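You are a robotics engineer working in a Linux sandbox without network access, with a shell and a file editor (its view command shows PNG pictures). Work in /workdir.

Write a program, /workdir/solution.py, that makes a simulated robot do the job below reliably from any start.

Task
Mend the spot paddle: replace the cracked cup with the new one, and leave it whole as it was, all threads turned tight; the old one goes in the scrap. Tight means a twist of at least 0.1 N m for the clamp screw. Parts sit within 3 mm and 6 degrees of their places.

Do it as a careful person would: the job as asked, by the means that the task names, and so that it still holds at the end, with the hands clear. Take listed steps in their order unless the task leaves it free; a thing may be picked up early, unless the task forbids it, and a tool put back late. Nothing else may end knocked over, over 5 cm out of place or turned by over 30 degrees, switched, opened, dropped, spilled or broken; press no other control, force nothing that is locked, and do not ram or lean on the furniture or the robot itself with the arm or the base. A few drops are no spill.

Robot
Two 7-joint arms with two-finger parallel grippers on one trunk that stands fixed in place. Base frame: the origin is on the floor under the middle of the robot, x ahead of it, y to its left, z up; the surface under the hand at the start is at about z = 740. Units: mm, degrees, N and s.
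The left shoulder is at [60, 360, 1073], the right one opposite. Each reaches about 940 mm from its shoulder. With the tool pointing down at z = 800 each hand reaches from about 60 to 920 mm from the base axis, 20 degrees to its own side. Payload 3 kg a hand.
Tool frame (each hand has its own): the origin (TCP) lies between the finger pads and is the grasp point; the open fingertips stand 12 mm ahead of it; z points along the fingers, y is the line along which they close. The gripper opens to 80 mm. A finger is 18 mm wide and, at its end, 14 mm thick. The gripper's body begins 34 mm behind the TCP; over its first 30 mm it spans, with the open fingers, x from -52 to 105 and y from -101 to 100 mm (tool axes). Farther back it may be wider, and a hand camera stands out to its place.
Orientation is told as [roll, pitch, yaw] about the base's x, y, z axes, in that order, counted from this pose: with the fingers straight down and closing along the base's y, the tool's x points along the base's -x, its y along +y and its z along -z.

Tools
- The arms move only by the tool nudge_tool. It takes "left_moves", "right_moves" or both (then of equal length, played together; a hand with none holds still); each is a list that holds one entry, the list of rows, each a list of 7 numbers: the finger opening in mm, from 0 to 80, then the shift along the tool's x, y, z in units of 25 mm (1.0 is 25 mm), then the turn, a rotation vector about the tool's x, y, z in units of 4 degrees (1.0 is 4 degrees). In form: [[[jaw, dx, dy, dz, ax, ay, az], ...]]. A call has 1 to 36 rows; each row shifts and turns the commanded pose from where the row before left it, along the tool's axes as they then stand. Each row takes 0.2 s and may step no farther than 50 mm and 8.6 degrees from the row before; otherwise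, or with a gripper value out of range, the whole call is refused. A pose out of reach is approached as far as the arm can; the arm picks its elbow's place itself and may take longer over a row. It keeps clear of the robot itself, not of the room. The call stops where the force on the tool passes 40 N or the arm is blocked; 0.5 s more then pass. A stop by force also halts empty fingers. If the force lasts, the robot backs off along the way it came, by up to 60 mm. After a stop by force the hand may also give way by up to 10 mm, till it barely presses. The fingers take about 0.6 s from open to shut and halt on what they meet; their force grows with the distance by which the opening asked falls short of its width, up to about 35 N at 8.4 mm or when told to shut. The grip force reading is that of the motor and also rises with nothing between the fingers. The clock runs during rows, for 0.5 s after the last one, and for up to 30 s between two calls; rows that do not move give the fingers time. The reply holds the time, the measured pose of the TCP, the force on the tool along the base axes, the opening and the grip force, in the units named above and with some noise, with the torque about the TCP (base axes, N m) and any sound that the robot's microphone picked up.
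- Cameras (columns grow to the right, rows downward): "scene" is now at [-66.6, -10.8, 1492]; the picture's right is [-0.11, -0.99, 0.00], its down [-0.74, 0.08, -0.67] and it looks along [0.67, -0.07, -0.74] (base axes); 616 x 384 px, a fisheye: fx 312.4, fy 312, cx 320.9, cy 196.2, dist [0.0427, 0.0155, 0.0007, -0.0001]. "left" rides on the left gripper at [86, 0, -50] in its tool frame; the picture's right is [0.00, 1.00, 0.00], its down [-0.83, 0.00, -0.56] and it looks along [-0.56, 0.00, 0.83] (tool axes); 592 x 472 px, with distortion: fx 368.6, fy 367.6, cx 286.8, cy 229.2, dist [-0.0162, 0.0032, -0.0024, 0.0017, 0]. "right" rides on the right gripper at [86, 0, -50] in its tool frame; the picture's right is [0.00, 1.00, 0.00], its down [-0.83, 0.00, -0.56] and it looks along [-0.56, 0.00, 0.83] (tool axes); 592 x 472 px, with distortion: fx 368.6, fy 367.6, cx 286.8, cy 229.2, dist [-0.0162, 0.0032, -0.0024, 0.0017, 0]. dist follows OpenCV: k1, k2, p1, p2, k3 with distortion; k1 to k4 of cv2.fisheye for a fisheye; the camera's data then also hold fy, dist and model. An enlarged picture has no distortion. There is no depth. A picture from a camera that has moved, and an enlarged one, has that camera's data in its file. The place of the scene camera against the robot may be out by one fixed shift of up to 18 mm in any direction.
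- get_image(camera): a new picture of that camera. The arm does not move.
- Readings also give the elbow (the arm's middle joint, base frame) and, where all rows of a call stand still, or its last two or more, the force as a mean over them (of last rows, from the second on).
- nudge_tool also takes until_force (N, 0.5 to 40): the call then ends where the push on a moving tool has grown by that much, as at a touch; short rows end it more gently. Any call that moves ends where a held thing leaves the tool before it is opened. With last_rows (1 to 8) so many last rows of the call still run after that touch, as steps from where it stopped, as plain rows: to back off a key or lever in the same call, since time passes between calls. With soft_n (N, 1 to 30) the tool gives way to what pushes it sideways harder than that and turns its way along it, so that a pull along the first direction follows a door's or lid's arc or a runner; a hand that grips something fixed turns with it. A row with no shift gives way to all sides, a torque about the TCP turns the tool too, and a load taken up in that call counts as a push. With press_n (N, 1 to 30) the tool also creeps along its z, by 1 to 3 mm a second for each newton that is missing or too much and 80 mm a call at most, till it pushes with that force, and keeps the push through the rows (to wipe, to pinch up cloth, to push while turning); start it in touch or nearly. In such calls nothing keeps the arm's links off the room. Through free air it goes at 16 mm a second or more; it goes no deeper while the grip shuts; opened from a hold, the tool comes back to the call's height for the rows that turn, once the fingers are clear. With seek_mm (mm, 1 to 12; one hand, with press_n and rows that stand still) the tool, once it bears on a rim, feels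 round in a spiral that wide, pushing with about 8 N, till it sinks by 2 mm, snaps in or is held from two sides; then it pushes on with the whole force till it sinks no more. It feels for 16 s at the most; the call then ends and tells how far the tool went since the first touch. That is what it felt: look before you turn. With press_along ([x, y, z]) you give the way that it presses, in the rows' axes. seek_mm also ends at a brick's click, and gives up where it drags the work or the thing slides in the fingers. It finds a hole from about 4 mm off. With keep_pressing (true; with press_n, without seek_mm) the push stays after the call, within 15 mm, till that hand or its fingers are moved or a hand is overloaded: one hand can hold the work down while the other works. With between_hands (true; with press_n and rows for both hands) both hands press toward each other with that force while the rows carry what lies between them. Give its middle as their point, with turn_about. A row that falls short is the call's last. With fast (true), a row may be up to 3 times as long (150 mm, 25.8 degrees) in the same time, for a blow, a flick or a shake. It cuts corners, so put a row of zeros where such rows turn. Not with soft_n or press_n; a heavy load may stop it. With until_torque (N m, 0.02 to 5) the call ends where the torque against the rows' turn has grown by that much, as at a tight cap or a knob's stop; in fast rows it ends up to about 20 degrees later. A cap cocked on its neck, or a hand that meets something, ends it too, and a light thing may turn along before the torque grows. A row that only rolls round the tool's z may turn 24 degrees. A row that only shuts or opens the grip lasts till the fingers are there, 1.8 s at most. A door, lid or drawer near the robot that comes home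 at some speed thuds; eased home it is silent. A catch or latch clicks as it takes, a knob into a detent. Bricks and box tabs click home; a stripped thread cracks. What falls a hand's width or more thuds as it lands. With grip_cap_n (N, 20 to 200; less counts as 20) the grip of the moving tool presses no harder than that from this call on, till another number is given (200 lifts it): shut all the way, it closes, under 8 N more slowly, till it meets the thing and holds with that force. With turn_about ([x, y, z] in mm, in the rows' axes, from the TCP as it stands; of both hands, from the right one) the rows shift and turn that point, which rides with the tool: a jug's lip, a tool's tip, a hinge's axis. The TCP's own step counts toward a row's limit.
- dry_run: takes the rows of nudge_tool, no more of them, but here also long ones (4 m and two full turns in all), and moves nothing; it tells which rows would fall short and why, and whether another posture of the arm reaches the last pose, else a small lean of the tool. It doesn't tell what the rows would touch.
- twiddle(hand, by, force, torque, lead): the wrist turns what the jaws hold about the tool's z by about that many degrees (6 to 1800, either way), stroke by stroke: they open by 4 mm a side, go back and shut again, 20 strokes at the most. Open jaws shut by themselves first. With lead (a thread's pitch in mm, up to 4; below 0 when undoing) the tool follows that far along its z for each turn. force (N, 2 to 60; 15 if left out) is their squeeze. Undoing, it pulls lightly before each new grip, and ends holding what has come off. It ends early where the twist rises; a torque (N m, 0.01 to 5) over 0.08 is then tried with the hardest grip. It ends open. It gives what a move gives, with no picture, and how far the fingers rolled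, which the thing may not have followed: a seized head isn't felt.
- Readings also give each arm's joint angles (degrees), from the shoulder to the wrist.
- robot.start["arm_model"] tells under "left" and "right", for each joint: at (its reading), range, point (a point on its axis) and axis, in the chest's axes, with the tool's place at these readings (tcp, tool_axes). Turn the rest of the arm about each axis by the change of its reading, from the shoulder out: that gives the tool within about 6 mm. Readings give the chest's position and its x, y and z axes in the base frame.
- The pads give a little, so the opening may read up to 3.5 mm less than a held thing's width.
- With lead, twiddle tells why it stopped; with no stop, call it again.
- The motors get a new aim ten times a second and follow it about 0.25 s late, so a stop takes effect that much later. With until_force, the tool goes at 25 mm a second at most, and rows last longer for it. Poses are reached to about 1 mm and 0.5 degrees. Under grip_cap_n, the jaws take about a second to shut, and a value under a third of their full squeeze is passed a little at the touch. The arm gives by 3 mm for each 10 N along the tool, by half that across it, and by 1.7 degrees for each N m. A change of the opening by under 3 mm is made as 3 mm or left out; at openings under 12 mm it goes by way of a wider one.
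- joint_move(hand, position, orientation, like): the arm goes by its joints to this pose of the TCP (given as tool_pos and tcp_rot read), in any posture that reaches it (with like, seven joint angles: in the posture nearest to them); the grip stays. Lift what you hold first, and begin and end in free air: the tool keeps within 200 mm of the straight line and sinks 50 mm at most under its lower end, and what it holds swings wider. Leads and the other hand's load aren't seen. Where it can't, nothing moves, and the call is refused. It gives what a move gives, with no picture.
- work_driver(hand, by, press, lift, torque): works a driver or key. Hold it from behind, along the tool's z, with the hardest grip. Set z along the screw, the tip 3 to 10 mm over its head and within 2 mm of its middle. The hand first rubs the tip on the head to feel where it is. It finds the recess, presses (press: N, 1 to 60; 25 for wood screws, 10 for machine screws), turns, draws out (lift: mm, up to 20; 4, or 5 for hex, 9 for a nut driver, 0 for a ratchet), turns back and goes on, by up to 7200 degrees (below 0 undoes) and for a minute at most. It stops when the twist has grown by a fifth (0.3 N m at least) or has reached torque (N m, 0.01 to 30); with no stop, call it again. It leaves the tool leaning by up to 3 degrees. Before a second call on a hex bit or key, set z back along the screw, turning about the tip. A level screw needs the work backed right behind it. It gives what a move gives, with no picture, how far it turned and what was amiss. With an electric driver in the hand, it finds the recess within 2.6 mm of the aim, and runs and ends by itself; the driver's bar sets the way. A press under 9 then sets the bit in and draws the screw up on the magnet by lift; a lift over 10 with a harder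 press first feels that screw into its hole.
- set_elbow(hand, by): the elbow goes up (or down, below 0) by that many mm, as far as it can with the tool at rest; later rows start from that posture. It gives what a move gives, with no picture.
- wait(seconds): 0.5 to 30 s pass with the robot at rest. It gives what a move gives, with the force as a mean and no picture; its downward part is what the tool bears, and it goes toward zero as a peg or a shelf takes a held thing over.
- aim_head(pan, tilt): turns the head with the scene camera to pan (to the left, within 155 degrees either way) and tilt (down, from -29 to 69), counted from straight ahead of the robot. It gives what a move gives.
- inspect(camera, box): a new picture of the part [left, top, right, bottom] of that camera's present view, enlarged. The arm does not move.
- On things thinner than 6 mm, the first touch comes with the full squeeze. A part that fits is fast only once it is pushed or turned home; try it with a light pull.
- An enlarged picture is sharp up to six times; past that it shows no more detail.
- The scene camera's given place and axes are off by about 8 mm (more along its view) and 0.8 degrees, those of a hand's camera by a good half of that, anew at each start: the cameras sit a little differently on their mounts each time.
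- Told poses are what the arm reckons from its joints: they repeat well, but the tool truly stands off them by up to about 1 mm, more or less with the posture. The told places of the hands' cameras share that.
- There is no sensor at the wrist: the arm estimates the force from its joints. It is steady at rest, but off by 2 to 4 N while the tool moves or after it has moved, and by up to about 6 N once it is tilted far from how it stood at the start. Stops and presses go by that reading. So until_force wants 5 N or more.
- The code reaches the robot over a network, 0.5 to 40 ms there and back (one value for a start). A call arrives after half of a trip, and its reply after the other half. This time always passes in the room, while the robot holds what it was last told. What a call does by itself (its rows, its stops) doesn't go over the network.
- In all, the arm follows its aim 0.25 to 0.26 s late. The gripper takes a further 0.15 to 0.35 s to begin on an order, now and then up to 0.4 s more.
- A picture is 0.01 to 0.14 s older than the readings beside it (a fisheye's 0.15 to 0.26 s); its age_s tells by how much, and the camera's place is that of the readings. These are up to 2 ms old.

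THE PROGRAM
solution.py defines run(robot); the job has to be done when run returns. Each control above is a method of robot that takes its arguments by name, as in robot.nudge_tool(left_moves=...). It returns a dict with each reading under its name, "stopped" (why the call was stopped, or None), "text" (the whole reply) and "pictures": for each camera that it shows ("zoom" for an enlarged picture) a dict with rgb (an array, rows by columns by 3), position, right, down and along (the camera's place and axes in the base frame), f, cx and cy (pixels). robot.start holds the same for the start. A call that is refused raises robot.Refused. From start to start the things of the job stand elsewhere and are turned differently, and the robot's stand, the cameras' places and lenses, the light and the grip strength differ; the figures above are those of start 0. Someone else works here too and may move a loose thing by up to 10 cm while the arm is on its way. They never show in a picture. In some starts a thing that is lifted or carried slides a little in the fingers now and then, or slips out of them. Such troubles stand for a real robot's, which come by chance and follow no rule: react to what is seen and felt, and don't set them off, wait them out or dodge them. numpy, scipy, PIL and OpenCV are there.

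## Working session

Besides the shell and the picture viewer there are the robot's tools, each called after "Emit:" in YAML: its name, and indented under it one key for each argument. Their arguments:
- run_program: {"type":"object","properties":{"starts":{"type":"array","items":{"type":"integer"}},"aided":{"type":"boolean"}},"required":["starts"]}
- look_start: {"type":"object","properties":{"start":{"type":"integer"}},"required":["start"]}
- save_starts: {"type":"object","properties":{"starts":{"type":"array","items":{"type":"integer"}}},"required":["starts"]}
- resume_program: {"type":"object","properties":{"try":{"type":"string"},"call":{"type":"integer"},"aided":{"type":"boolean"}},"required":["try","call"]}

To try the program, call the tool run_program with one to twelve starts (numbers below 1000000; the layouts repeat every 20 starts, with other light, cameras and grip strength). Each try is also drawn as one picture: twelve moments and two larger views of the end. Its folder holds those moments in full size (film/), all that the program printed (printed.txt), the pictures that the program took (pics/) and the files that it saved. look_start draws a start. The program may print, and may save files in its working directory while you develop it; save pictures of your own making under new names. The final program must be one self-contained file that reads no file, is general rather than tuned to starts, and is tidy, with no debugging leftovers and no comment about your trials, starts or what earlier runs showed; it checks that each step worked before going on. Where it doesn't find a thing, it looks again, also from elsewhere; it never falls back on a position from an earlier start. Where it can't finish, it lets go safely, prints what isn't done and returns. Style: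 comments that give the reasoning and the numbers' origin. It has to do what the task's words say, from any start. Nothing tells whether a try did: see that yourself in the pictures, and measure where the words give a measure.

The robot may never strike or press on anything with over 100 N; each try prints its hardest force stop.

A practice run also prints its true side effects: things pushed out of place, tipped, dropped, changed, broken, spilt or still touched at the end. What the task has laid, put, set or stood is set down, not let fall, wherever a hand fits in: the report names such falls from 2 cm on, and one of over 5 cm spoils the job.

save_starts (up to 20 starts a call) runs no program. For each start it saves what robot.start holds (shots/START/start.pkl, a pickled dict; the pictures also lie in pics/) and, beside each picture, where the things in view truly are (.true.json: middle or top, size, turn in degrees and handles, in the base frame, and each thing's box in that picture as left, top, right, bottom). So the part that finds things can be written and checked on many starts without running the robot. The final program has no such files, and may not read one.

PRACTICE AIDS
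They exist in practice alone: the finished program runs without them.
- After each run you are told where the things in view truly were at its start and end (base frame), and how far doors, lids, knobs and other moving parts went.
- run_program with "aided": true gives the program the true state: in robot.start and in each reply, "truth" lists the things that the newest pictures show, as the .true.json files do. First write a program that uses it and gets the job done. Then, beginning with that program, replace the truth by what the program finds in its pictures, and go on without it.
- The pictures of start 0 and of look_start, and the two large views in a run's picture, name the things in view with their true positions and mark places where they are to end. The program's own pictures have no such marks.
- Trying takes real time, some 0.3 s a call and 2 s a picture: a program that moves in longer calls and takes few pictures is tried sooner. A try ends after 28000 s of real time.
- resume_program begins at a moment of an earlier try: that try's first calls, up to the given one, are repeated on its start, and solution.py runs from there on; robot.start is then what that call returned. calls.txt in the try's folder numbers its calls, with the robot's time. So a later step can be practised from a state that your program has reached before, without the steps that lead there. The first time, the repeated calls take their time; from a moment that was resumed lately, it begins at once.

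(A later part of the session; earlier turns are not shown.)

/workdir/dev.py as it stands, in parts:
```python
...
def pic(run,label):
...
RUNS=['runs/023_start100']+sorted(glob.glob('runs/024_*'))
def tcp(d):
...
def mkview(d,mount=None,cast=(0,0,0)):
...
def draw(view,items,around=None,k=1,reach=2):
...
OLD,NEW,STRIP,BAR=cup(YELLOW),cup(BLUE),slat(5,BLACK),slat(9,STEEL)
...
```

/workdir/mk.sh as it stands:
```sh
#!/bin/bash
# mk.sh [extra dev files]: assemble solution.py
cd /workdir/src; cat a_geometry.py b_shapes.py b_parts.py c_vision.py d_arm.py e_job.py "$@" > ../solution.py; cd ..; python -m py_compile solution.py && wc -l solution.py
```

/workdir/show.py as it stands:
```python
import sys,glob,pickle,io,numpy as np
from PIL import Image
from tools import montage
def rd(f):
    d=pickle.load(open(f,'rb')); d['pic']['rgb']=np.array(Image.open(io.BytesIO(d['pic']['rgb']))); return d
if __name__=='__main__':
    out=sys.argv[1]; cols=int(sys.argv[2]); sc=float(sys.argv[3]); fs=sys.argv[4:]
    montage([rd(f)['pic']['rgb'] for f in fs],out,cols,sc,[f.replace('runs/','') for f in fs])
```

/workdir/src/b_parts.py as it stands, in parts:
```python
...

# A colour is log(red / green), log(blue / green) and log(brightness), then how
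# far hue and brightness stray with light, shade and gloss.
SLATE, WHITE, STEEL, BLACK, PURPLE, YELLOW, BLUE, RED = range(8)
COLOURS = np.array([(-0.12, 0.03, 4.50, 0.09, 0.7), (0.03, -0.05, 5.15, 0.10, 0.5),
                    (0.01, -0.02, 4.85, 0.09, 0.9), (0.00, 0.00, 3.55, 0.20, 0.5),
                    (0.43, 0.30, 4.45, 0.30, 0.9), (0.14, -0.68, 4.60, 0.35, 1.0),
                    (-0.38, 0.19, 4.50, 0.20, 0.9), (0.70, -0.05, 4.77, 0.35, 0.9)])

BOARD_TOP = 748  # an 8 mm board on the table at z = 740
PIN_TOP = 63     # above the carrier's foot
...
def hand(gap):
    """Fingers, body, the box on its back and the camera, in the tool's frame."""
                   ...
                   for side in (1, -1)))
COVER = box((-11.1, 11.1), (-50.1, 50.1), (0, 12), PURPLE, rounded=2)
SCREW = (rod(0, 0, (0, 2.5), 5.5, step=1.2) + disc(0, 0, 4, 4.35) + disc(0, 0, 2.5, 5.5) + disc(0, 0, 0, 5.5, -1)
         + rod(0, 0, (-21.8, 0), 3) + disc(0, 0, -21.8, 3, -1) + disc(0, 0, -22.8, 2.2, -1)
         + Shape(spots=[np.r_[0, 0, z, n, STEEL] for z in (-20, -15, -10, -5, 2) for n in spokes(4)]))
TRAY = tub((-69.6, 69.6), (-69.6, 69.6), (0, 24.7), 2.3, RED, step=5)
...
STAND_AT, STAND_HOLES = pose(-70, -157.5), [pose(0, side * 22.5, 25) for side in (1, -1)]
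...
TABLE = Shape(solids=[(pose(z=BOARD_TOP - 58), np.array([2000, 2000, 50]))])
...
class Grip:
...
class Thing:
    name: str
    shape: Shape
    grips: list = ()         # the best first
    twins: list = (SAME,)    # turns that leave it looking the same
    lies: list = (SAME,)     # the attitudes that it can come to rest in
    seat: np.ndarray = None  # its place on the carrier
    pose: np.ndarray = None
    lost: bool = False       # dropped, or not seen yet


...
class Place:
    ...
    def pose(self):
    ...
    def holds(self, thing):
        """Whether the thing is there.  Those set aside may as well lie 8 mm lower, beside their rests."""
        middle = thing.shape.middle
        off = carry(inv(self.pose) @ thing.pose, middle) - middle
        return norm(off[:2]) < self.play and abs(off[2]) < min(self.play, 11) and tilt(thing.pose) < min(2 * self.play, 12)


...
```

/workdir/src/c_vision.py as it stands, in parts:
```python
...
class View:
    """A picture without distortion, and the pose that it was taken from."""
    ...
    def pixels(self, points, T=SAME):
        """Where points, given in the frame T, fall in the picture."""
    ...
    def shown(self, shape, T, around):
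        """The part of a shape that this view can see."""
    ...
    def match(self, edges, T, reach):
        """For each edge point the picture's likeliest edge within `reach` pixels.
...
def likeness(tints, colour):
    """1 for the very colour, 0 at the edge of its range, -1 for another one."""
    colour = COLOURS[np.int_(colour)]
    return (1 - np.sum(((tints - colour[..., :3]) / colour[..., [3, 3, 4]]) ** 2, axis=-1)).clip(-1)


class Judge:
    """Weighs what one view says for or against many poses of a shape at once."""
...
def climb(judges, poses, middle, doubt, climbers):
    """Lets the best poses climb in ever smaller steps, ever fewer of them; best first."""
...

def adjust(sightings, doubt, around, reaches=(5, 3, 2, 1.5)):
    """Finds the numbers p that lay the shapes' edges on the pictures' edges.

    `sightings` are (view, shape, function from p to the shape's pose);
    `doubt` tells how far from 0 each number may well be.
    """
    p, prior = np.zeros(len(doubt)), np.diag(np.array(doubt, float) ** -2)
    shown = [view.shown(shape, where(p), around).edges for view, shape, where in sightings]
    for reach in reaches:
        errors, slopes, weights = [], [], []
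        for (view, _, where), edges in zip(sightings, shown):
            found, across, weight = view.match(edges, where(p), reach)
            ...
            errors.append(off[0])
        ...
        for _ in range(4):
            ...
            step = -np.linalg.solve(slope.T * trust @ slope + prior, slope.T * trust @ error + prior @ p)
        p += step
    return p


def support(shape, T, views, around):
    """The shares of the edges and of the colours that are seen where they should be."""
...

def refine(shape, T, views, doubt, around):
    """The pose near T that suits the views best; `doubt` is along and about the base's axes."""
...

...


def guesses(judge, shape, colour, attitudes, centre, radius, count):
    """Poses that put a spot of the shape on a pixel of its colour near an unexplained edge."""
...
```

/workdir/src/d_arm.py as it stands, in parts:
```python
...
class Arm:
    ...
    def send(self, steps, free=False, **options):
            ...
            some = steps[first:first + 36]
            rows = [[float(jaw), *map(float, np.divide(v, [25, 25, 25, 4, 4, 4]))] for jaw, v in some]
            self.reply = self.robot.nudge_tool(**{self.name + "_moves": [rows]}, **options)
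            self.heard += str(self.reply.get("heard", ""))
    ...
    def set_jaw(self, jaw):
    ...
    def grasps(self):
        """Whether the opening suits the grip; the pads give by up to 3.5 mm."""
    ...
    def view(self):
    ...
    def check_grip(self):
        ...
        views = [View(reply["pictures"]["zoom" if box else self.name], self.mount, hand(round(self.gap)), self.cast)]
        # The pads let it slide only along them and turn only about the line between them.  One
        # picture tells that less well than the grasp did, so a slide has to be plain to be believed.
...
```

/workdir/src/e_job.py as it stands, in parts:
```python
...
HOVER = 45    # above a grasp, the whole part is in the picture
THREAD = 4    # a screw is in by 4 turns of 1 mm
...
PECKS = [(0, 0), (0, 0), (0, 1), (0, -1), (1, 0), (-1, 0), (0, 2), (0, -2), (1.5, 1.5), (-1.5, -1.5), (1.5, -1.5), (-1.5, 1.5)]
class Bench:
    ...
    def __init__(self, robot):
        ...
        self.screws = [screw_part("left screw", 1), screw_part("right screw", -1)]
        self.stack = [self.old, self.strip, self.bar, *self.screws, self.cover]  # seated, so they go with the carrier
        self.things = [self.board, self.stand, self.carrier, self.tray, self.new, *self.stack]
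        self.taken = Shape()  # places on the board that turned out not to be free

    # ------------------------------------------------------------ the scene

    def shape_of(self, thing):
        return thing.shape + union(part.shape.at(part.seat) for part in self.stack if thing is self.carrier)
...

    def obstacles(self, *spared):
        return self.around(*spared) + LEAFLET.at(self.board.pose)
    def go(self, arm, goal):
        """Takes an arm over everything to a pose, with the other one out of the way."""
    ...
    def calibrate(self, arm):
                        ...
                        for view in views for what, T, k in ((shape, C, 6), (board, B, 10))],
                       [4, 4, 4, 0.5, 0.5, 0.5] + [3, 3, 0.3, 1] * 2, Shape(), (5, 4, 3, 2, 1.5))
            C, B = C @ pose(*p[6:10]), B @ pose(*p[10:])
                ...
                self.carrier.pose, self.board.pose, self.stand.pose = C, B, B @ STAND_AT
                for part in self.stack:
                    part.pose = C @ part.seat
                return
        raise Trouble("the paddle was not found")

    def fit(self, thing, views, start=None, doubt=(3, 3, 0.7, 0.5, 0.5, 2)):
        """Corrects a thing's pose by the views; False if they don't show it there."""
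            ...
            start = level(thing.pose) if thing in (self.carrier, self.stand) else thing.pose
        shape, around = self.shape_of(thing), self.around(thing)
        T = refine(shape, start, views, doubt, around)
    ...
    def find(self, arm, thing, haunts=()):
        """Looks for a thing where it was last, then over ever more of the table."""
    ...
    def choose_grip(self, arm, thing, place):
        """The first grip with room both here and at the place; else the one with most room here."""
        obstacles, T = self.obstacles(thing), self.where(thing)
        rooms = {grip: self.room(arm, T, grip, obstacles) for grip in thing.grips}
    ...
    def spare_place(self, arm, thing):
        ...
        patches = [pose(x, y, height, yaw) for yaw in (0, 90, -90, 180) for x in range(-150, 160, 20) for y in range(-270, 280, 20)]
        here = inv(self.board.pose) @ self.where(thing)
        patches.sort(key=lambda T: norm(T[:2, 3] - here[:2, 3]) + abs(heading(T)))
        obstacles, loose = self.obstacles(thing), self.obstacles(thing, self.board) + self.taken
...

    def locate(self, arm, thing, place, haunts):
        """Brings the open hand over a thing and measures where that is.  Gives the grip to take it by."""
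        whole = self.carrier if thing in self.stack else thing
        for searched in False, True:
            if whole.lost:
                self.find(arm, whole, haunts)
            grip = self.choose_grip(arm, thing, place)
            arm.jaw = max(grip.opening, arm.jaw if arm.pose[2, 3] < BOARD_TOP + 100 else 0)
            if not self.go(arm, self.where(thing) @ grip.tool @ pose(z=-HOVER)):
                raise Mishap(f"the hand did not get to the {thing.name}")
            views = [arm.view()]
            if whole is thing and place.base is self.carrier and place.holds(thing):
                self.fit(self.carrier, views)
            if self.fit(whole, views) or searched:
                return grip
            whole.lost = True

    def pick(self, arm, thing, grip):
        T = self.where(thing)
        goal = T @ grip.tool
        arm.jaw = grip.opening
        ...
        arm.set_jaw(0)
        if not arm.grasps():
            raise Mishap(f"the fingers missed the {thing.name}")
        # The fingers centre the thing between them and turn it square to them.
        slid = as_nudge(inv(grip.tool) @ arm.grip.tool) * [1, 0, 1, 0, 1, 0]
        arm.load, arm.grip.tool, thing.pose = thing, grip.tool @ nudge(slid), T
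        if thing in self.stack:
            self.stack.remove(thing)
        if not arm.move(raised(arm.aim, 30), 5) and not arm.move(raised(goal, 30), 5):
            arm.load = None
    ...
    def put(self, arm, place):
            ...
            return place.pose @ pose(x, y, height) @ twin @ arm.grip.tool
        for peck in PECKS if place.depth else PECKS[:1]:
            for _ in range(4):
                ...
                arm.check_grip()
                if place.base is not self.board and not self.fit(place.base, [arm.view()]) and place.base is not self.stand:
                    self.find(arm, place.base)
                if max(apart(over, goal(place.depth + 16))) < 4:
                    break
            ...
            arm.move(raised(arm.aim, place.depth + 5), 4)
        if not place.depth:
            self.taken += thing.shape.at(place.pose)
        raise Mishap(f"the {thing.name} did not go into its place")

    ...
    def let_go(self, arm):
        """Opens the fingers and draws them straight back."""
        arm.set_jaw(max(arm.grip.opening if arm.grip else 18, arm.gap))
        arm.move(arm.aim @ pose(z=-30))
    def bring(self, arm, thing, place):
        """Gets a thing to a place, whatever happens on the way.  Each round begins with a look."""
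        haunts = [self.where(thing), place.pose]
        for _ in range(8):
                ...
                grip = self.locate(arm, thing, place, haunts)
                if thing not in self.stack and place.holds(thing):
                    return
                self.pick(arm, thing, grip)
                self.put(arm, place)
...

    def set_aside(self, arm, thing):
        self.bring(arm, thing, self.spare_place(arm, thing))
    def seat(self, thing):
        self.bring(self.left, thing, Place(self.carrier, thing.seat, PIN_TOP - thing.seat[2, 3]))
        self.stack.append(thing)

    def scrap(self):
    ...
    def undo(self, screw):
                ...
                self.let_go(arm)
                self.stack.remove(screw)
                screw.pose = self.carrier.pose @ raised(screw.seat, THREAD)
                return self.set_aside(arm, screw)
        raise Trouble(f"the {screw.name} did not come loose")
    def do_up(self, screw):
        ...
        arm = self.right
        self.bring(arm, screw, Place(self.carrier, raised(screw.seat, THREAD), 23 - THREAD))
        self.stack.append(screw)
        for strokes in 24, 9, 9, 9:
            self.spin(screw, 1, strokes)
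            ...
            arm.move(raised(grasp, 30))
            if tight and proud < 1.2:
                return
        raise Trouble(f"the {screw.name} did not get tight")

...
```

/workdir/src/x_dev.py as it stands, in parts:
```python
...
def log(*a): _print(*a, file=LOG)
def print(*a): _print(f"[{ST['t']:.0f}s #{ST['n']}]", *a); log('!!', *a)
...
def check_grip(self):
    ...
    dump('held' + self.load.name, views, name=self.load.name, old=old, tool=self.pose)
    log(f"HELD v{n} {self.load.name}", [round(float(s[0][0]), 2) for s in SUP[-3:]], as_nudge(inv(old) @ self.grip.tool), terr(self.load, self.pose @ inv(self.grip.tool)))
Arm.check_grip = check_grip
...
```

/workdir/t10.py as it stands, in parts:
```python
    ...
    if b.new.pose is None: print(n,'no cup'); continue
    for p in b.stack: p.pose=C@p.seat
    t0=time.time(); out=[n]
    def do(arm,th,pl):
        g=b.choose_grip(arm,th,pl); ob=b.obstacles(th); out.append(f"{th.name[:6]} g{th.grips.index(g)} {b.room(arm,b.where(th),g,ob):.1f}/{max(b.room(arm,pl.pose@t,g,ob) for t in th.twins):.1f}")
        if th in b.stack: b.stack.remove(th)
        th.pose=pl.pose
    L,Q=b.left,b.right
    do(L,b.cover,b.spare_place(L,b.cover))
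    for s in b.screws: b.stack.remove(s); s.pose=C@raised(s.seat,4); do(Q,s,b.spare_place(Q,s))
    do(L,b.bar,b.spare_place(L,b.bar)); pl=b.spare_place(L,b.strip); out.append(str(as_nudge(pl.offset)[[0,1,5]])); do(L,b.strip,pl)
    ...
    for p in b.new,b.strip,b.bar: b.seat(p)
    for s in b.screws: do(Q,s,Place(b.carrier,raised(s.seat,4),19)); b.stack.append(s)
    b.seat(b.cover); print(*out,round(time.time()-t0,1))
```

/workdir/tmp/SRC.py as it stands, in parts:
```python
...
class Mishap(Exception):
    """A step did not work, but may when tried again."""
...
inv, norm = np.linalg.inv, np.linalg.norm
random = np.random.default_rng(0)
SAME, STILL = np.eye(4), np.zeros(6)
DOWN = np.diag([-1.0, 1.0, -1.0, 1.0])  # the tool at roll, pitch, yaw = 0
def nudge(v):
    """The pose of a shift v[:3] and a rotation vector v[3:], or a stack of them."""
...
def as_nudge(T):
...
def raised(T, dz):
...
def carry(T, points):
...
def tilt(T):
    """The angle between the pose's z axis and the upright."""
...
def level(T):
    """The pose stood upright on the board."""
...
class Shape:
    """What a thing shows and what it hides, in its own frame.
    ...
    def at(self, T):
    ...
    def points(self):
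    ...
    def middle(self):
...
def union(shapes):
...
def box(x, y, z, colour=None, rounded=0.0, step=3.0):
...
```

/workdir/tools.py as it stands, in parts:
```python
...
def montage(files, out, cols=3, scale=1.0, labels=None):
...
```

View /workdir/tmp/m.png

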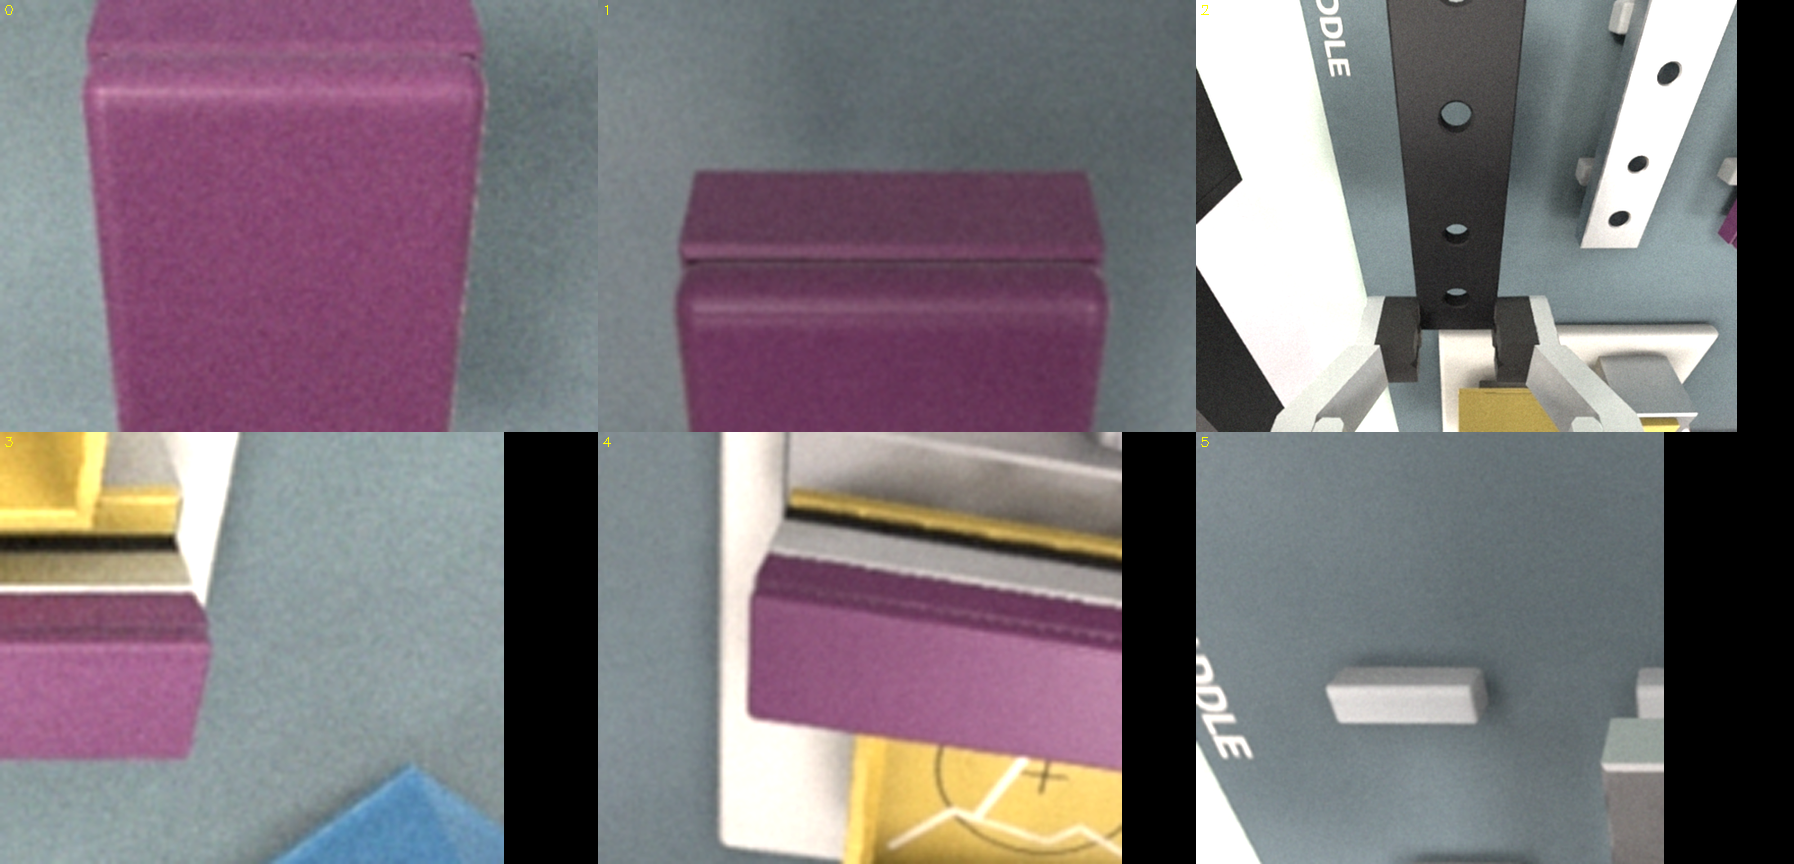

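```bash
cd /workdir; python - <<'E'
s=open('src/b_parts.py').read()
a=s.index("# A colour is"); b=s.index("BOARD_TOP =")
s=s[:a]+'''# A colour is log(red / green), log(blue / green) and log(brightness), then how
# far each of them strays with light, shade and gloss.
SLATE, WHITE, STEEL, BLACK, PURPLE, YELLOW, BLUE, RED = range(8)
COLOURS = np.array([(-0.12, 0.03, 4.50, 0.09, 0.09, 0.7), (0.01, -0.04, 4.95, 0.10, 0.11, 0.7),
                    (0.01, -0.03, 4.70, 0.09, 0.13, 0.9), (0.00, 0.00, 3.50, 0.15, 0.15, 0.6),
                    (0.38, 0.26, 4.35, 0.30, 0.27, 0.9), (0.14, -0.65, 4.55, 0.22, 0.45, 1.0),
                    (-0.39, 0.20, 4.45, 0.21, 0.20, 0.9), (1.05, -0.09, 4.25, 0.80, 0.30, 1.0)])

'''+s[b:]
s=s.replace("COVER = box((-11.1, 11.1), (-50.1, 50.1), (0, 12), PURPLE, rounded=2)","COVER = box((-11, 11), (-50, 50), (0, 8), PURPLE) + box((-11, 11), (-50, 50), (8, 12), PURPLE, rounded=1.5)")
open('src/b_parts.py','w').write(s)
s=open('src/c_vision.py').read()
s=s.replace("colour[..., [3, 3, 4]]","colour[..., 3:]")
s=s.replace('''def adjust(sightings, doubt, around, reaches=(5, 3, 2, 1.5)):
    """Finds the numbers p that lay the shapes' edges on the pictures' edges.
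''','''def adjust(sightings, p, doubt, around, reaches=(5, 3, 2, 1.5)):
    """Improves the numbers p till they lay the shapes' edges on the pictures' edges.
''')
s=s.replace("    p, prior = np.zeros(len(doubt)), np.diag(np.array(doubt, float) ** -2)\n","    prior = np.diag(np.array(doubt, float) ** -2)\n")
s=s.replace("        p += step\n","        p = p + step\n")
a=s.index("def refine("); b=s.index("def guesses(")
s=s[:a]+'''def refine(shape, T, views, doubt, around, pivot=None):
    """The pose near T that suits the views best.

    `doubt` is along the base's axes and about them, through `pivot` or the shape's middle.
    """
    pivot = carry(T, shape.middle) if pivot is None else pivot
    centre, p = pose(*pivot), STILL

    def where(p):
        return centre @ nudge(p) @ inv(centre) @ T
    if max(doubt[:3]) > 1:
        judges = [Judge(view, shape, around, T) for view in views]
        starts = where(random.normal(size=(200, 6)) * doubt * (np.arange(200) > 0)[:, None])
        best = climb(judges, starts, shape.middle, np.multiply(doubt, 0.5), 12)[0]
        p = as_nudge(inv(centre) @ best @ inv(T) @ centre)
    return where(adjust([(view, shape, where) for view in views], p, doubt, around))


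'''+s[b:]
open('src/c_vision.py','w').write(s)
s=open('src/e_job.py').read()
s=s.replace("                       [4, 4, 4, 0.5, 0.5, 0.5] + [3, 3, 0.3, 1] * 2,","                       np.zeros(14), [4, 4, 4, 0.5, 0.5, 0.5] + [3, 3, 0.3, 1] * 2,")
open('src/e_job.py','w').write(s)
E
cat >> dev.py <<'E'
def unflat(f): return Shape(*f)
def load(f):
    d=pickle.load(open(f,'rb')); vs=[]
    for p,P,h,c in d['views']:
        p=dict(p); p['rgb']=np.array(Image.open(io.BytesIO(p['rgb']))); vs.append(View(p,P,unflat(h),c))
    d['views']=vs
    for k in 'shape','around':
        if k in d: d[k]=unflat(d[k])
    return d
NAMES={'carrier': 'paddle carrier', 'scrap tray': 'red scrap tray', 'pad strip': 'rubber pad strip', 'left screw': 'clamp screw', 'right screw': 'clamp screw'}
SHAPES={'screw cover':COVER,'clamp bar':BAR,'pad strip':STRIP,'cracked cup':OLD,'new cup':NEW,'left screw':SCREW,'right screw':SCREW,'scrap tray':TRAY}
def tcentre(tr,name,near):
    c=[t for t in tr if t['name']==NAMES.get(name,name) and 'centre' in t]
    return min(c,key=lambda t:norm(near-t['centre'])) if c else None
E
cat > tmp/q.py <<'E'
import sys; sys.path.insert(0,'/workdir')
from dev import *
cal=pickle.load(open('tmp/cal.pkl','rb')); V=[]
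for run in RUNS:
    M,C,B,cast=cal[run,'left']
    V+=[(mkview(pic(run,l),M,cast),C@pose(z=59)) for l in('calB_left','calD_left','coverhover')]
for h in 6.5,7,7.5,8,8.5,9:
    sh=box((-11,11),(-50,50),(0,h))+box((-11,11),(-50,50),(h,12),rounded=1.5); e=sh.edges; sh.edges=e[np.isclose(e[:,2],h)&(e[:,12]==0)]
    r=[]
    for v,T in V:
        e=v.shown(sh,T,Shape()).edges; f,a,w=v.match(e,T,2); r+=list((norm(f-v.pixels(e[:,:3],T),axis=1)<1.2)&(w>.1))
    print(h,np.mean(r).round(2),len(r))
for rr in 1,1.5,1.9:
    sh=box((-11,11),(-50,50),(0,8))+box((-11,11),(-50,50),(8,12),rounded=rr); print(rr,np.mean([support(sh,T,[v],Shape())[0] for v,T in V]))
E
python tmp/q.py
cat > t11.py <<'E'
# in-hand fits against the truth
from dev import *
cal=pickle.load(open('tmp/cal.pkl','rb')); D=[]
G={'screw cover':pose(0,0,14,-90)@DOWN,'clamp bar':pose(0,0,16.5,-90)@DOWN,'pad strip':pose(0,-46,12.9,-90)@DOWN,'cracked cup':pose(-55,0,6,180)@DOWN,'new cup':pose(-55,0,6,180)@DOWN,'left screw':pose(0,0,12.9,90)@DOWN}
for run in RUNS:
    for lab,n in dict(coverover='screw cover',cover2high='screw cover',barover='clamp bar',bar2high='clamp bar',stripover='pad strip',strip2high='pad strip',oldover='cracked cup',newhigh='new cup',un1overz='left screw',in1overz='left screw').items():
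        d=pic(run,lab)
        if d is None or d['read'][d['cam']+'_finger_gap']<5: continue
        M,C,B,cast=cal[run,d['cam']]; D.append((run[-3:]+lab,n,View(d['pic'],M,hand(round(d['read'][d['cam']+'_finger_gap'])),cast),G[n],tcp(d),d['truth']))
for f in sorted(glob.glob('runs/027*/d*held*.pkl')):
    d=load(f); D.append((f[14:22],d['name'],d['views'][0],d['old'],d['tool'],d['truth']))
PV=np.array([0,0,8.])
def A(sh,T,v): return refine(sh,T,[v],[.8,.4,2.5,.7,4,.7],Shape(),PV)
def B(sh,T,v): return refine(sh,T,[v],[.5,.4,1.5,.5,3,.5],Shape(),PV)
def W(sh,T,v): return refine(sh,T,[v],[3,.5,4,1,8,1],Shape(),PV)
R={}
for tag,n,v,g,tool,tr in D:
    sh=SHAPES[n]; row=[]
    for k,f in dict(prior=lambda sh,T,v:T,A=A,B=B,W=W).items():
        T=f(sh,inv(g),v); t=tcentre(tr,n,carry(tool@T,sh.middle))
        if t is None: break
        e=tool[:3,:3].T@(carry(tool@T,sh.middle)-t['centre']); s=support(sh,T,[v],Shape())[0]; r=np.r_[e,tilt(tool@T)-t['tilt'],s]; R.setdefault((n.split()[-1],k),[]).append(r); row.append(r)
    if row and (norm(row[1][:2])>1.4 or row[1][4]<.65): print(tag,t['tilt'],*[r.round(1) for r in row])
for k,v in sorted(R.items()): v=np.array(v); print(k,len(v),'med',np.median(v,0),'sd',v.std(0)[:4],'max',abs(v).max(0)[:4])
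E
python t11.py
```

```text
6.5 0.71 1895
7 0.78 1925
7.5 0.79 1937
8 0.77 1943
8.5 0.81 2081
9 0.85 2117
1 0.8765366431085698
1.5 0.8938126883157003
1.9 0.882622247230681
102coverover 0 [ 0.9 -0.3 -0.8  0.1  0.4] [ 0.7 -0.1 -0.8  0.8  0.6] [ 0.7 -0.  -0.7  0.6  0.6] [ 0.2 -0.  -1.3  2.   0.6]
104bar2high 0 [-0.7 -0.8  0.2  0.2  0.6] [-1.3 -0.7  0.6  0.9  0.7] [-0.8 -0.7  0.2  0.8  0.7] [-1.6 -0.8  0.8  1.1  0.8]
104newhigh 9 [-0.4 -0.3 10.  -9.   0.1] [-0.1 -0.2  4.3 -1.8  0.3] [-0.2 -0.3  5.6 -1.4  0.2] [ 1.2 -0.2  5.2  4.2  0.2]
105coverover 0 [ 0.2 -0.3 -0.7  0.2  0.6] [-0.1 -0.1 -0.5  1.1  0.6] [ 0.1 -0.1 -0.6  0.9  0.6] [-0.2 -0.2 -1.   2.1  0.6]
105cover2high 2 [-1.9 -0.4 -2.8 -1.9  0.4] [-1.5 -0.3 -1.3  0.   0.6] [-1.7 -0.3 -1.6  0.4  0.6] [-1.3 -0.2 -1.3 -0.3  0.6]
105bar2high 0 [ 1.1 -0.2 -0.6  0.3  0.4] [ 0.7 -0.2 -1.3  0.8  0.6] [ 1.  -0.3 -1.6  1.   0.6] [-0.3 -0.1 -0.5  0.4  0.7]
106coverover 0 [ 0.5 -0.2 -0.7  0.1  0.6] [ 0.1 -0.2 -0.4  0.2  0.6] [ 0.2 -0.1 -1.2  1.3  0.7] [ 0.1 -0.2 -0.3  0.2  0.6]
106in1overz 1 [ 1.1 -0.1 -0.9 -0.7  0.4] [ 0.9  0.1 -1.4 -0.7  0.6] [ 1.1  0.  -1.6 -0.8  0.6] [-0.1  0.1 -0.7 -0.8  0.7]
121/d007 2 [-4.6 -0.3  0.  -1.9  0.6] [-4.2 -0.3 -2.3 -1.6  0.7] [-4.6 -0.1 -1.2 -1.8  0.7] [ 0.3 -0.3 -2.2 -1.6  0.8]
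121/d016 1 [ 1.8  0.5 -2.  -0.2  0.4] [ 1.3  0.3 -2.5  0.8  0.6] [ 1.4  0.3 -2.5  0.8  0.6] [-0.3  0.3 -1.1 -0.1  0.7]
124/d017 1 [ 2.5 -0.3 -1.4 -0.7  0.5] [ 2.3 -0.2 -2.  -0.5  0.7] [ 2.4 -0.2 -2.  -0.5  0.7] [ 0.5 -0.2 -0.6 -0.2  0.8]
132/d006 0 [-0.4  0.2 -0.5  0.2  0.6] [-0.2  0.5 -1.4  0.4  0.6] [-0.4  0.5 -1.1  0.5  0.7] [-0.1  0.6 -1.7  1.7  0.7]
('bar', 'A') 24 med [-0.09  0.01  0.2   0.34  0.76] sd [0.52 0.44 0.53 0.25] max [1.32 0.98 1.3  0.89]
('bar', 'B') 24 med [-0.04  0.    0.08  0.35  0.76] sd [0.47 0.44 0.53 0.24] max [1.22 0.98 1.59 0.96]
('bar', 'W') 24 med [-0.44 -0.02  0.36  0.5   0.79] sd [0.75 0.46 0.56 0.3 ] max [2.49 0.98 1.82 1.13]
('bar', 'prior') 24 med [-0.04 -0.02  0.05  0.14  0.6 ] sd [0.51 0.38 0.41 0.08] max [1.52 0.8  0.99 0.32]
('cover', 'A') 22 med [-0.27  0.08 -0.96  0.34  0.71] sd [0.95 0.43 0.76 0.98] max [4.17 1.2  2.3  2.24]
('cover', 'B') 22 med [-0.27  0.14 -1.03  0.52  0.69] sd [1.05 0.43 0.59 0.83] max [4.61 1.2  1.71 1.96]
('cover', 'W') 22 med [-0.04  0.11 -1.1   0.46  0.69] sd [0.55 0.44 0.68 1.16] max [1.35 1.19 2.48 3.16]
('cover', 'prior') 22 med [-0.13 -0.05 -0.52  0.14  0.62] sd [1.1  0.41 0.77 0.71] max [4.56 0.91 2.77 1.92]
('cup', 'A') 27 med [-0.28 -0.23 -0.13  0.21  0.83] sd [0.42 0.51 0.92 0.48] max [1.   1.15 4.35 1.84]
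('cup', 'B') 27 med [-0.28 -0.14 -0.05  0.21  0.82] sd [0.45 0.51 1.16 0.45] max [0.99 1.14 5.65 1.44]
('cup', 'W') 27 med [-0.28 -0.21 -0.14  0.24  0.83] sd [0.51 0.53 1.07 0.8 ] max [1.19 1.16 5.15 4.17]
('cup', 'prior') 27 med [-0.38 -0.26 -0.23  0.1   0.44] sd [0.64 0.43 2.51 1.96] max [1.52 0.98 9.95 9.  ]
('screw', 'A') 30 med [ 0.37 -0.16 -0.81  0.23  0.77] sd [0.75 0.43 0.81 0.6 ] max [2.3  0.93 2.53 1.59]
('screw', 'B') 30 med [ 0.38 -0.16 -0.84  0.18  0.78] sd [0.81 0.43 0.83 0.62] max [2.35 0.93 2.51 1.59]
('screw', 'W') 30 med [-0.22 -0.16 -0.54  0.2   0.79] sd [0.45 0.43 0.42 0.41] max [1.02 0.94 1.47 0.91]
('screw', 'prior') 30 med [ 0.63 -0.18 -0.4   0.1   0.48] sd [0.9  0.42 0.66 0.64] max [2.55 0.9  1.96 1.8 ]
('strip', 'A') 25 med [ 0.06 -0.04  0.26  0.12  0.93] sd [0.5  0.46 0.35 0.33] max [1.22 1.12 0.77 0.68]
('strip', 'B') 25 med [ 0.05 -0.04  0.27  0.09  0.91] sd [0.53 0.46 0.35 0.37] max [1.25 1.11 0.91 0.75]
('strip', 'W') 25 med [ 0.07 -0.03  0.26  0.12  0.93] sd [0.5  0.46 0.36 0.32] max [1.21 1.13 0.83 0.7 ]
('strip', 'prior') 25 med [ 0.08 -0.16 -0.08  0.1   0.45] sd [0.53 0.6  1.63 1.62] max [1.38 1.58 7.81 7.77]
```

```bash
cd /workdir; cat > tmp/q.py <<'E'
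import sys; sys.path.insert(0,'/workdir')
from dev import *
cal=pickle.load(open('tmp/cal.pkl','rb')); V=[]
for run in RUNS:
    M,C,B,cast=cal[run,'left']; d=pic(run,'coverover'); v=View(d['pic'],M,hand(21),cast); T=inv(pose(0,0,14,-90)@DOWN)
    V.append((v,T))
def mk(w,l,h,r,inner):
    lo=box((-w,w),(-l,l),(0,h),PURPLE); 
    if not inner: lo.edges=lo.edges[~np.isclose(lo.edges[:,2],h)|(abs(lo.edges[:,3])>.5)]
    return lo+box((-w,w),(-l,l),(h,12),PURPLE,rounded=r)
for a in (11,50,8,1.5,1),(11,50,8,1.5,0),(11.15,50,8,1.5,0),(11.15,50,7.5,1.5,0),(11.15,50,8.5,1.5,0),(11,50,8,1,0),(11.15,50,8,1,0),(11.15,50,8,1,1),(11.3,50,8,1.5,0):
    sh=mk(*a); R=[]
    for v,T in V:
        F=refine(sh,T,[v],[.8,.4,2.5,.7,4,.7],Shape(),np.array([0,0,8.])); R.append(np.r_[as_nudge(inv(T)@F),support(sh,F,[v],Shape())[0]])
    print(a,np.median(R,0),np.std(R,0)[:4])
sh=mk(11.15,50,8,1,0); montage([draw(v,[(sh,refine(sh,T,[v],[.8,.4,2.5,.7,4,.7],Shape()))],k=2)[300:944,400:760] for v,T in V[:5]],'tmp/m.png',5,1)
E
python tmp/q.py
```

```text
(11, 50, 8, 1.5, 1) [ 0.05 -0.39  0.39 -1.03  0.03 -0.02  0.69] [0.13 0.21 0.61 0.72]
(11, 50, 8, 1.5, 0) [ 0.07 -0.39 -0.3   0.01  0.02 -0.03  0.92] [0.11 0.28 0.37 0.32]
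(11.15, 50, 8, 1.5, 0) [ 0.07 -0.65 -0.88  0.02  0.01 -0.04  0.89] [0.12 0.3  0.35 0.38]
(11.15, 50, 7.5, 1.5, 0) [ 0.09 -0.58 -0.85  0.15  0.01 -0.06  0.91] [0.12 0.28 0.38 0.42]
(11.15, 50, 8.5, 1.5, 0) [ 0.08 -0.64 -0.83  0.15 -0.01 -0.05  0.92] [0.12 0.28 0.38 0.38]
(11, 50, 8, 1, 0) [ 0.07 -0.45 -0.62  0.13  0.01 -0.04  0.89] [0.11 0.31 0.39 0.44]
(11.15, 50, 8, 1, 0) [ 0.09 -0.49 -1.04  0.44  0.02 -0.13  0.81] [0.12 0.23 0.44 0.45]
(11.15, 50, 8, 1, 1) [ 0.11 -0.43 -0.27 -0.67  0.03 -0.01  0.64] [0.14 0.27 0.61 0.82]
(11.3, 50, 8, 1.5, 0) [ 0.05 -0.69 -1.34  0.16  0.01 -0.09  0.82] [0.13 0.26 0.46 0.49]
```

View /workdir/tmp/m.png

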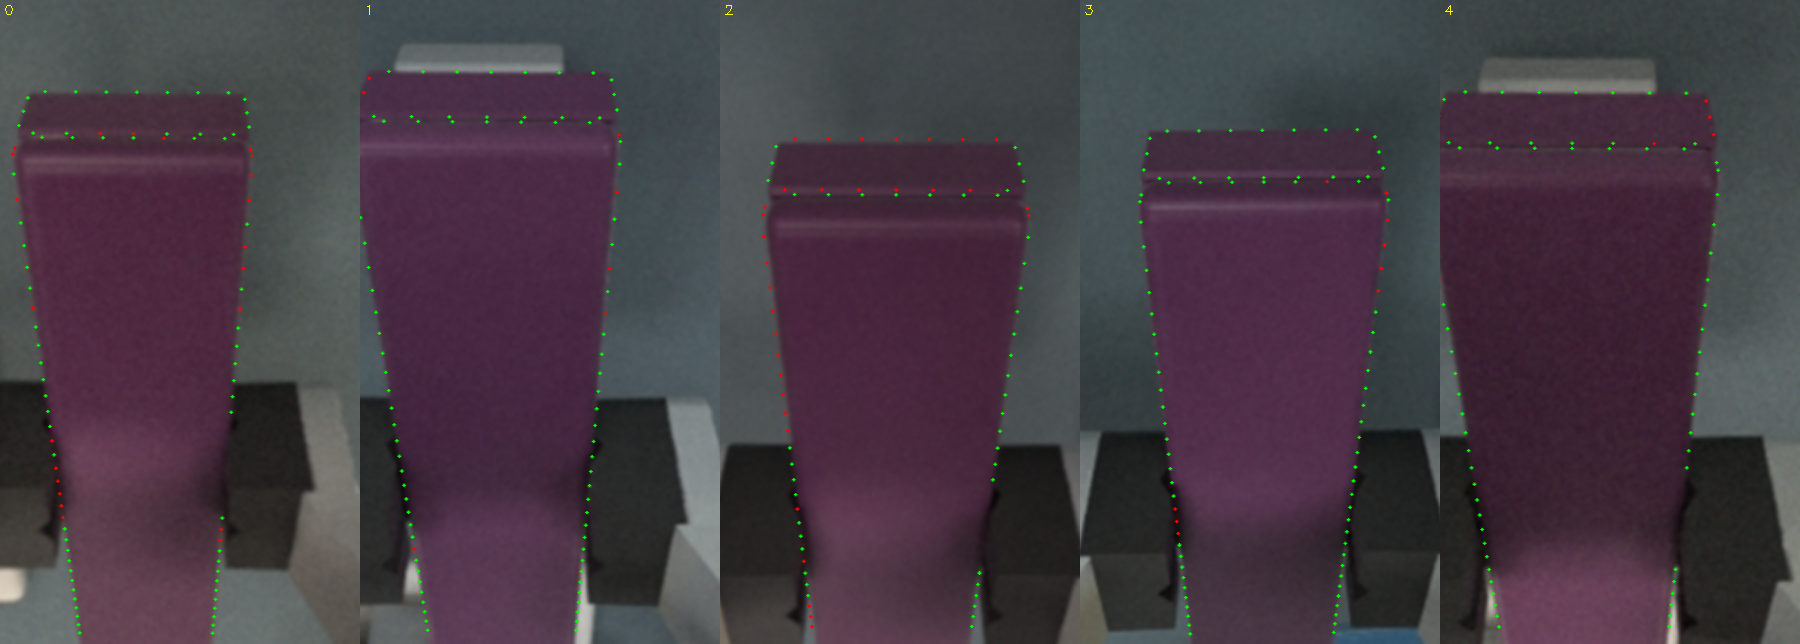

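```bash
cd /workdir; python - <<'E'
s=open('src/b_parts.py').read()
s=s.replace("COVER = box((-11, 11), (-50, 50), (0, 8), PURPLE) + box((-11, 11), (-50, 50), (8, 12), PURPLE, rounded=1.5)",
"""SKIRT = box((-11, 11), (-50, 50), (0, 8), PURPLE)  # of the cover, whose rounded cap hides the skirt's upper edges
COVER = Shape(SKIRT.edges[SKIRT.points[:, 2] < 8], SKIRT.spots, SKIRT.solids) + box((-11, 11), (-50, 50), (8, 12), PURPLE, rounded=1.5)""")
s=s.replace('''    pose: np.ndarray = None
    lost: bool = False       # dropped, or not seen yet
''','''    pose: np.ndarray = None  # while it is loose
    place: "Place" = None    # while it sits on pins or in a hole, and so goes with their base
    lost: bool = False       # dropped, or not where it was thought to be

    @property
    def where(self):
        return self.place.pose if self.place else self.pose

    def loosen(self):
        self.pose, self.place = self.where, None
''')
s=s.replace("inv(self.pose) @ thing.pose, middle)","inv(self.pose) @ thing.where, middle)").replace("and tilt(thing.pose) <","and tilt(thing.where) <")
open('src/b_parts.py','w').write(s)

s=open('src/d_arm.py').read()
a=s.index("        # The pads let it slide")
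s=s[:a]+'''        # The pads let it slide only along them, mostly downward, and turn only about the line
        # between them.  One picture tells depth poorly, so a wider slide has to be plain to be believed.
        best = -1
        for doubt in [0.8, 0.4, 2.5, 0.7, 4, 0.7], [3, 0.5, 4, 1, 8, 1], [8, 0.5, 8, 1, 20, 1]:
            found = refine(shape, T, views, doubt, Shape(), pivot=np.array([0, 0, 8]))
            share = support(shape, found, views, Shape())[0]
            if share > best + 0.09:
                best, self.grip = share, Grip(inv(found), self.grip.opening, self.grip.width)
'''
s=s.replace("for jaw, v in some]\n            self.reply","for jaw, v in some]\n            self.reply")
open('src/d_arm.py','w').write(s)

s=open('src/e_job.py').read()
def rep(a,b):
    global s
    assert s.count(a)==1,(s.count(a),a); s=s.replace(a,b)
rep('''        self.stack = [self.old, self.strip, self.bar, *self.screws, self.cover]  # seated, so they go with the carrier
        self.things = [self.board, self.stand, self.carrier, self.tray, self.new, *self.stack]
''','''        stack = [self.old, self.strip, self.bar, *self.screws, self.cover]
        for part in stack:
            part.place = self.seat_of(part)
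        self.things = [self.board, self.stand, self.carrier, self.tray, self.new, *stack]
''')
a=s.index("    def shape_of("); b=s.index("    def obstacles(")
s=s[:a]+'''    def seat_of(self, part):
        return Place(self.carrier, part.seat, PIN_TOP - part.seat[2, 3])

    def shape_of(self, thing):
        """Its shape with all that sits on it."""
        return thing.shape + union(part.shape.at(part.place.offset) for part in self.things if part.place and part.place.base is thing)

    def around(self, *spared):
        """All that is known to stand there, but for these things and those in the hands."""
        spared += (self.left.load, self.right.load)
        pairs = [(thing, thing.place.base if thing.place else thing) for thing in self.things]
        return TABLE + union(thing.shape.at(thing.where) for thing, base in pairs
                             if base.pose is not None and not base.lost and thing not in spared and base not in spared)

'''+s[b:]
rep('''                for part in self.stack:
                    part.pose = C @ part.seat
''','')
a=s.index("    def fit(self"); b=s.index("        shape, around = self.shape_of(thing), self.around(thing)")
s=s[:a]+'''    def fit(self, thing, views, start=None, doubt=(3, 3, 0.5, 0.5, 0.5, 2)):
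        """Corrects a thing's pose by the views; False if they don't show it there."""
        if thing is self.stand:
            start, doubt = self.board.pose @ STAND_AT, (1.1, 1.1, 0.2, 0.1, 0.1, 0.3)
        elif start is None:
            start = thing.pose
            if thing in (self.carrier, self.tray):
                start, doubt = level(start), (3, 3, 0.3, 0.2, 0.2, 1.5)
'''+s[b:]
rep('''        obstacles, T = self.obstacles(thing), self.where(thing)''','''        obstacles, T = self.obstacles(thing), thing.where''')
rep("@ self.where(thing)\n        patches","@ thing.where\n        patches")
a=s.index("    def locate("); b=s.index("    def pick(")
s=s[:a]+'''    def locate(self, arm, thing, place, haunts):
        """Brings the open hand over a thing and measures where that is.  Gives the grip to take it by."""
        whole = thing.place.base if thing.place else thing
        for searched in False, True:
            for lost in place.base, whole:
                if lost.lost:
                    self.find(arm, lost, haunts if lost is thing else ())
            grip = self.choose_grip(arm, thing, place)
            arm.jaw = grip.opening
            if not self.go(arm, thing.where @ grip.tool @ pose(z=-HOVER)):
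                raise Mishap(f"the hand did not get to the {thing.name}")
            views = [arm.view()]
            whole.lost = not (self.fit(whole, views) or searched or whole is self.stand)
            if whole is thing and not thing.lost and place.base in (self.carrier, self.tray) and norm((thing.pose - place.pose)[:3, 3]) < 20:
                place.base.lost = not (self.fit(place.base, views) or searched)
            if not (whole.lost or place.base.lost):
                return grip

'''+s[b:]
rep("        T = self.where(thing)\n        goal","        T = thing.where\n        goal")
rep('''        if not arm.grasps():
            raise Mishap(f"the fingers missed''','''        thing.loosen()
        if not arm.grasps():
            raise Mishap(f"the fingers missed''')
rep('''        arm.load, arm.grip.tool, thing.pose = thing, grip.tool @ nudge(slid), T
        if thing in self.stack:
            self.stack.remove(thing)
''','''        arm.load, arm.grip.tool = thing, grip.tool @ nudge(slid)
''')
rep("for peck in PECKS if place.depth else PECKS[:1]:","for peck in PECKS if place.play < 3 else PECKS[:1]:")
rep('''                if place.base is not self.board and not self.fit(place.base, [arm.view()]) and place.base is not self.stand:
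                    self.find(arm, place.base)
''','''                # The stand cannot have gone, and the cup hides the tray, which is wide enough anyway.
                if place.play < 3 and not self.fit(place.base, [arm.view()]) and place.base is self.carrier:
                    self.find(arm, place.base)
''')
rep('''        if not place.depth:
            self.taken += thing.shape.at(place.pose)
''','''        if place.base is self.board:
            self.taken += thing.shape.at(place.pose)
        place.base.lost = place.base in (self.carrier, self.tray)
''')
rep("arm.set_jaw(max(arm.grip.opening if arm.grip else 18, arm.gap))","arm.set_jaw(max(arm.grip.opening if arm.grip else 18, arm.jaw))")
rep("haunts = [self.where(thing), place.pose]","haunts = [thing.where, place.pose]")
rep('''                if thing not in self.stack and place.holds(thing):
                    return
''','''                if not thing.place and place.holds(thing):
                    thing.place = place if place.play < 3 else None
                    return
''')
rep('''        self.bring(self.left, thing, Place(self.carrier, thing.seat, PIN_TOP - thing.seat[2, 3]))
        self.stack.append(thing)
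''','''        self.bring(self.left, thing, self.seat_of(thing))
''')
rep('''    def set_aside(self, arm, thing):''','''    def mouth_of(self, screw):
        """Where it stands on its thread before that has taken."""
        return Place(self.carrier, raised(screw.seat, THREAD), 23 - THREAD)

    def set_aside(self, arm, thing):''')
rep('''                self.stack.remove(screw)
                screw.pose = self.carrier.pose @ raised(screw.seat, THREAD)
''','''                screw.place = self.mouth_of(screw)
''')
rep('''        self.bring(arm, screw, Place(self.carrier, raised(screw.seat, THREAD), 23 - THREAD))
        self.stack.append(screw)
''','''        self.bring(arm, screw, self.mouth_of(screw))
''')
rep('''            if tight and proud < 1.2:
''','''            if tight and proud < 1.2:
                screw.place = self.seat_of(screw)
''')
open('src/e_job.py','w').write(s)
s=open('src/x_dev.py').read()
s=s.replace("for s in SUP[-3:]]","for s in SUP[-3:]]")
open('src/x_dev.py','w').write(s)
E
sed -i 's/for p in b.stack: p.pose=C@p.seat/pass/; s/b.where(th)/th.where/; s/if th in b.stack: b.stack.remove(th)/th.loosen()/; s/th.pose=pl.pose/th.pose=pl.pose; th.place=pl if pl.play<3 else None/; s/b.stack.remove(s); s.pose=C@raised(s.seat,4)/s.place=b.mouth_of(s)/; s/; b.stack.append(s)//' t10.py; python t10.py | head -2; python t11.py | grep -E "^\(|d007" | grep -v "'B'"; ./mk.sh x_dev.py
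```

```text
0 screw  g0 3.0/10.5 left s g0 1.5/-2.5 right  g0 1.5/-2.5 clamp  g0 1.5/11.5 [ -8. 190.   0.] pad st g0 0.5/7.5 cracke g0 20.0/13.3 new cu g0 17.5/20.0 pad st g0 7.5/0.5 clamp  g0 11.5/1.5 left s g8 0.7/4.7 right  g8 0.7/4.7 screw  g0 10.5/3.0 1.8
1 screw  g0 3.0/10.5 left s g0 1.5/-2.5 right  g0 1.5/-2.5 clamp  g0 1.5/11.5 [ -8. 190.   0.] pad st g0 0.5/7.5 cracke g0 20.0/13.3 new cu g3 2.3/27.1 pad st g0 7.5/0.5 clamp  g0 11.5/1.5 left s g8 0.7/4.7 right  g8 0.7/4.7 screw  g0 10.5/3.0 1.7
121/d007 2 [-4.6 -0.3  0.  -1.9  0.8] [-4.7 -0.3 -0.1 -1.9  0.8] [-4.5 -0.4 -0.  -1.9  0.8] [-0.7 -0.4  0.  -1.7  0.9]
('bar', 'A') 24 med [-0.1   0.01  0.18  0.31  0.77] sd [0.49 0.44 0.5  0.29] max [1.14 0.93 1.29 1.09]
('bar', 'W') 24 med [-0.49  0.05  0.39  0.57  0.79] sd [0.66 0.45 0.44 0.37] max [2.13 0.99 1.71 1.44]
('bar', 'prior') 24 med [-0.04 -0.02  0.05  0.14  0.6 ] sd [0.51 0.38 0.41 0.08] max [1.52 0.8  0.99 0.32]
('cover', 'A') 22 med [-0.43  0.07 -0.08  0.25  0.89] sd [1.04 0.44 0.36 0.79] max [4.73 0.97 0.85 1.97]
('cover', 'W') 22 med [-0.47  0.01 -0.05  0.23  0.89] sd [0.48 0.45 0.35 0.84] max [1.32 1.05 0.79 1.97]
('cover', 'prior') 22 med [-0.13 -0.05 -0.52  0.14  0.75] sd [1.1  0.41 0.77 0.71] max [4.56 0.91 2.77 1.92]
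('cup', 'A') 27 med [-0.35 -0.14 -0.13  0.22  0.83] sd [0.42 0.51 1.19 0.35] max [1.01 1.15 5.76 1.1 ]
('cup', 'W') 27 med [-0.28 -0.32 -0.15  0.25  0.83] sd [0.51 0.53 1.29 0.35] max [1.27 1.3  6.42 1.24]
('cup', 'prior') 27 med [-0.38 -0.26 -0.23  0.1   0.44] sd [0.64 0.43 2.51 1.96] max [1.52 0.98 9.95 9.  ]
('screw', 'A') 30 med [ 0.37 -0.16 -0.81  0.24  0.77] sd [0.74 0.43 0.78 0.56] max [2.11 0.94 2.53 1.59]
('screw', 'W') 30 med [-0.27 -0.16 -0.57  0.22  0.78] sd [0.47 0.43 0.45 2.03] max [ 1.01  0.94  1.47 11.2 ]
('screw', 'prior') 30 med [ 0.63 -0.18 -0.4   0.1   0.48] sd [0.9  0.42 0.66 0.64] max [2.55 0.9  1.96 1.8 ]
('strip', 'A') 25 med [ 0.06 -0.04  0.27  0.12  0.93] sd [0.5  0.46 0.35 0.33] max [1.22 1.12 0.77 0.68]
('strip', 'W') 25 med [ 0.09 -0.03  0.26  0.12  0.93] sd [0.5  0.46 0.36 0.32] max [1.2  1.13 0.83 0.7 ]
('strip', 'prior') 25 med [ 0.08 -0.16 -0.08  0.1   0.45] sd [0.53 0.6  1.63 1.62] max [1.38 1.58 7.81 7.77]
1301 solution.py
```

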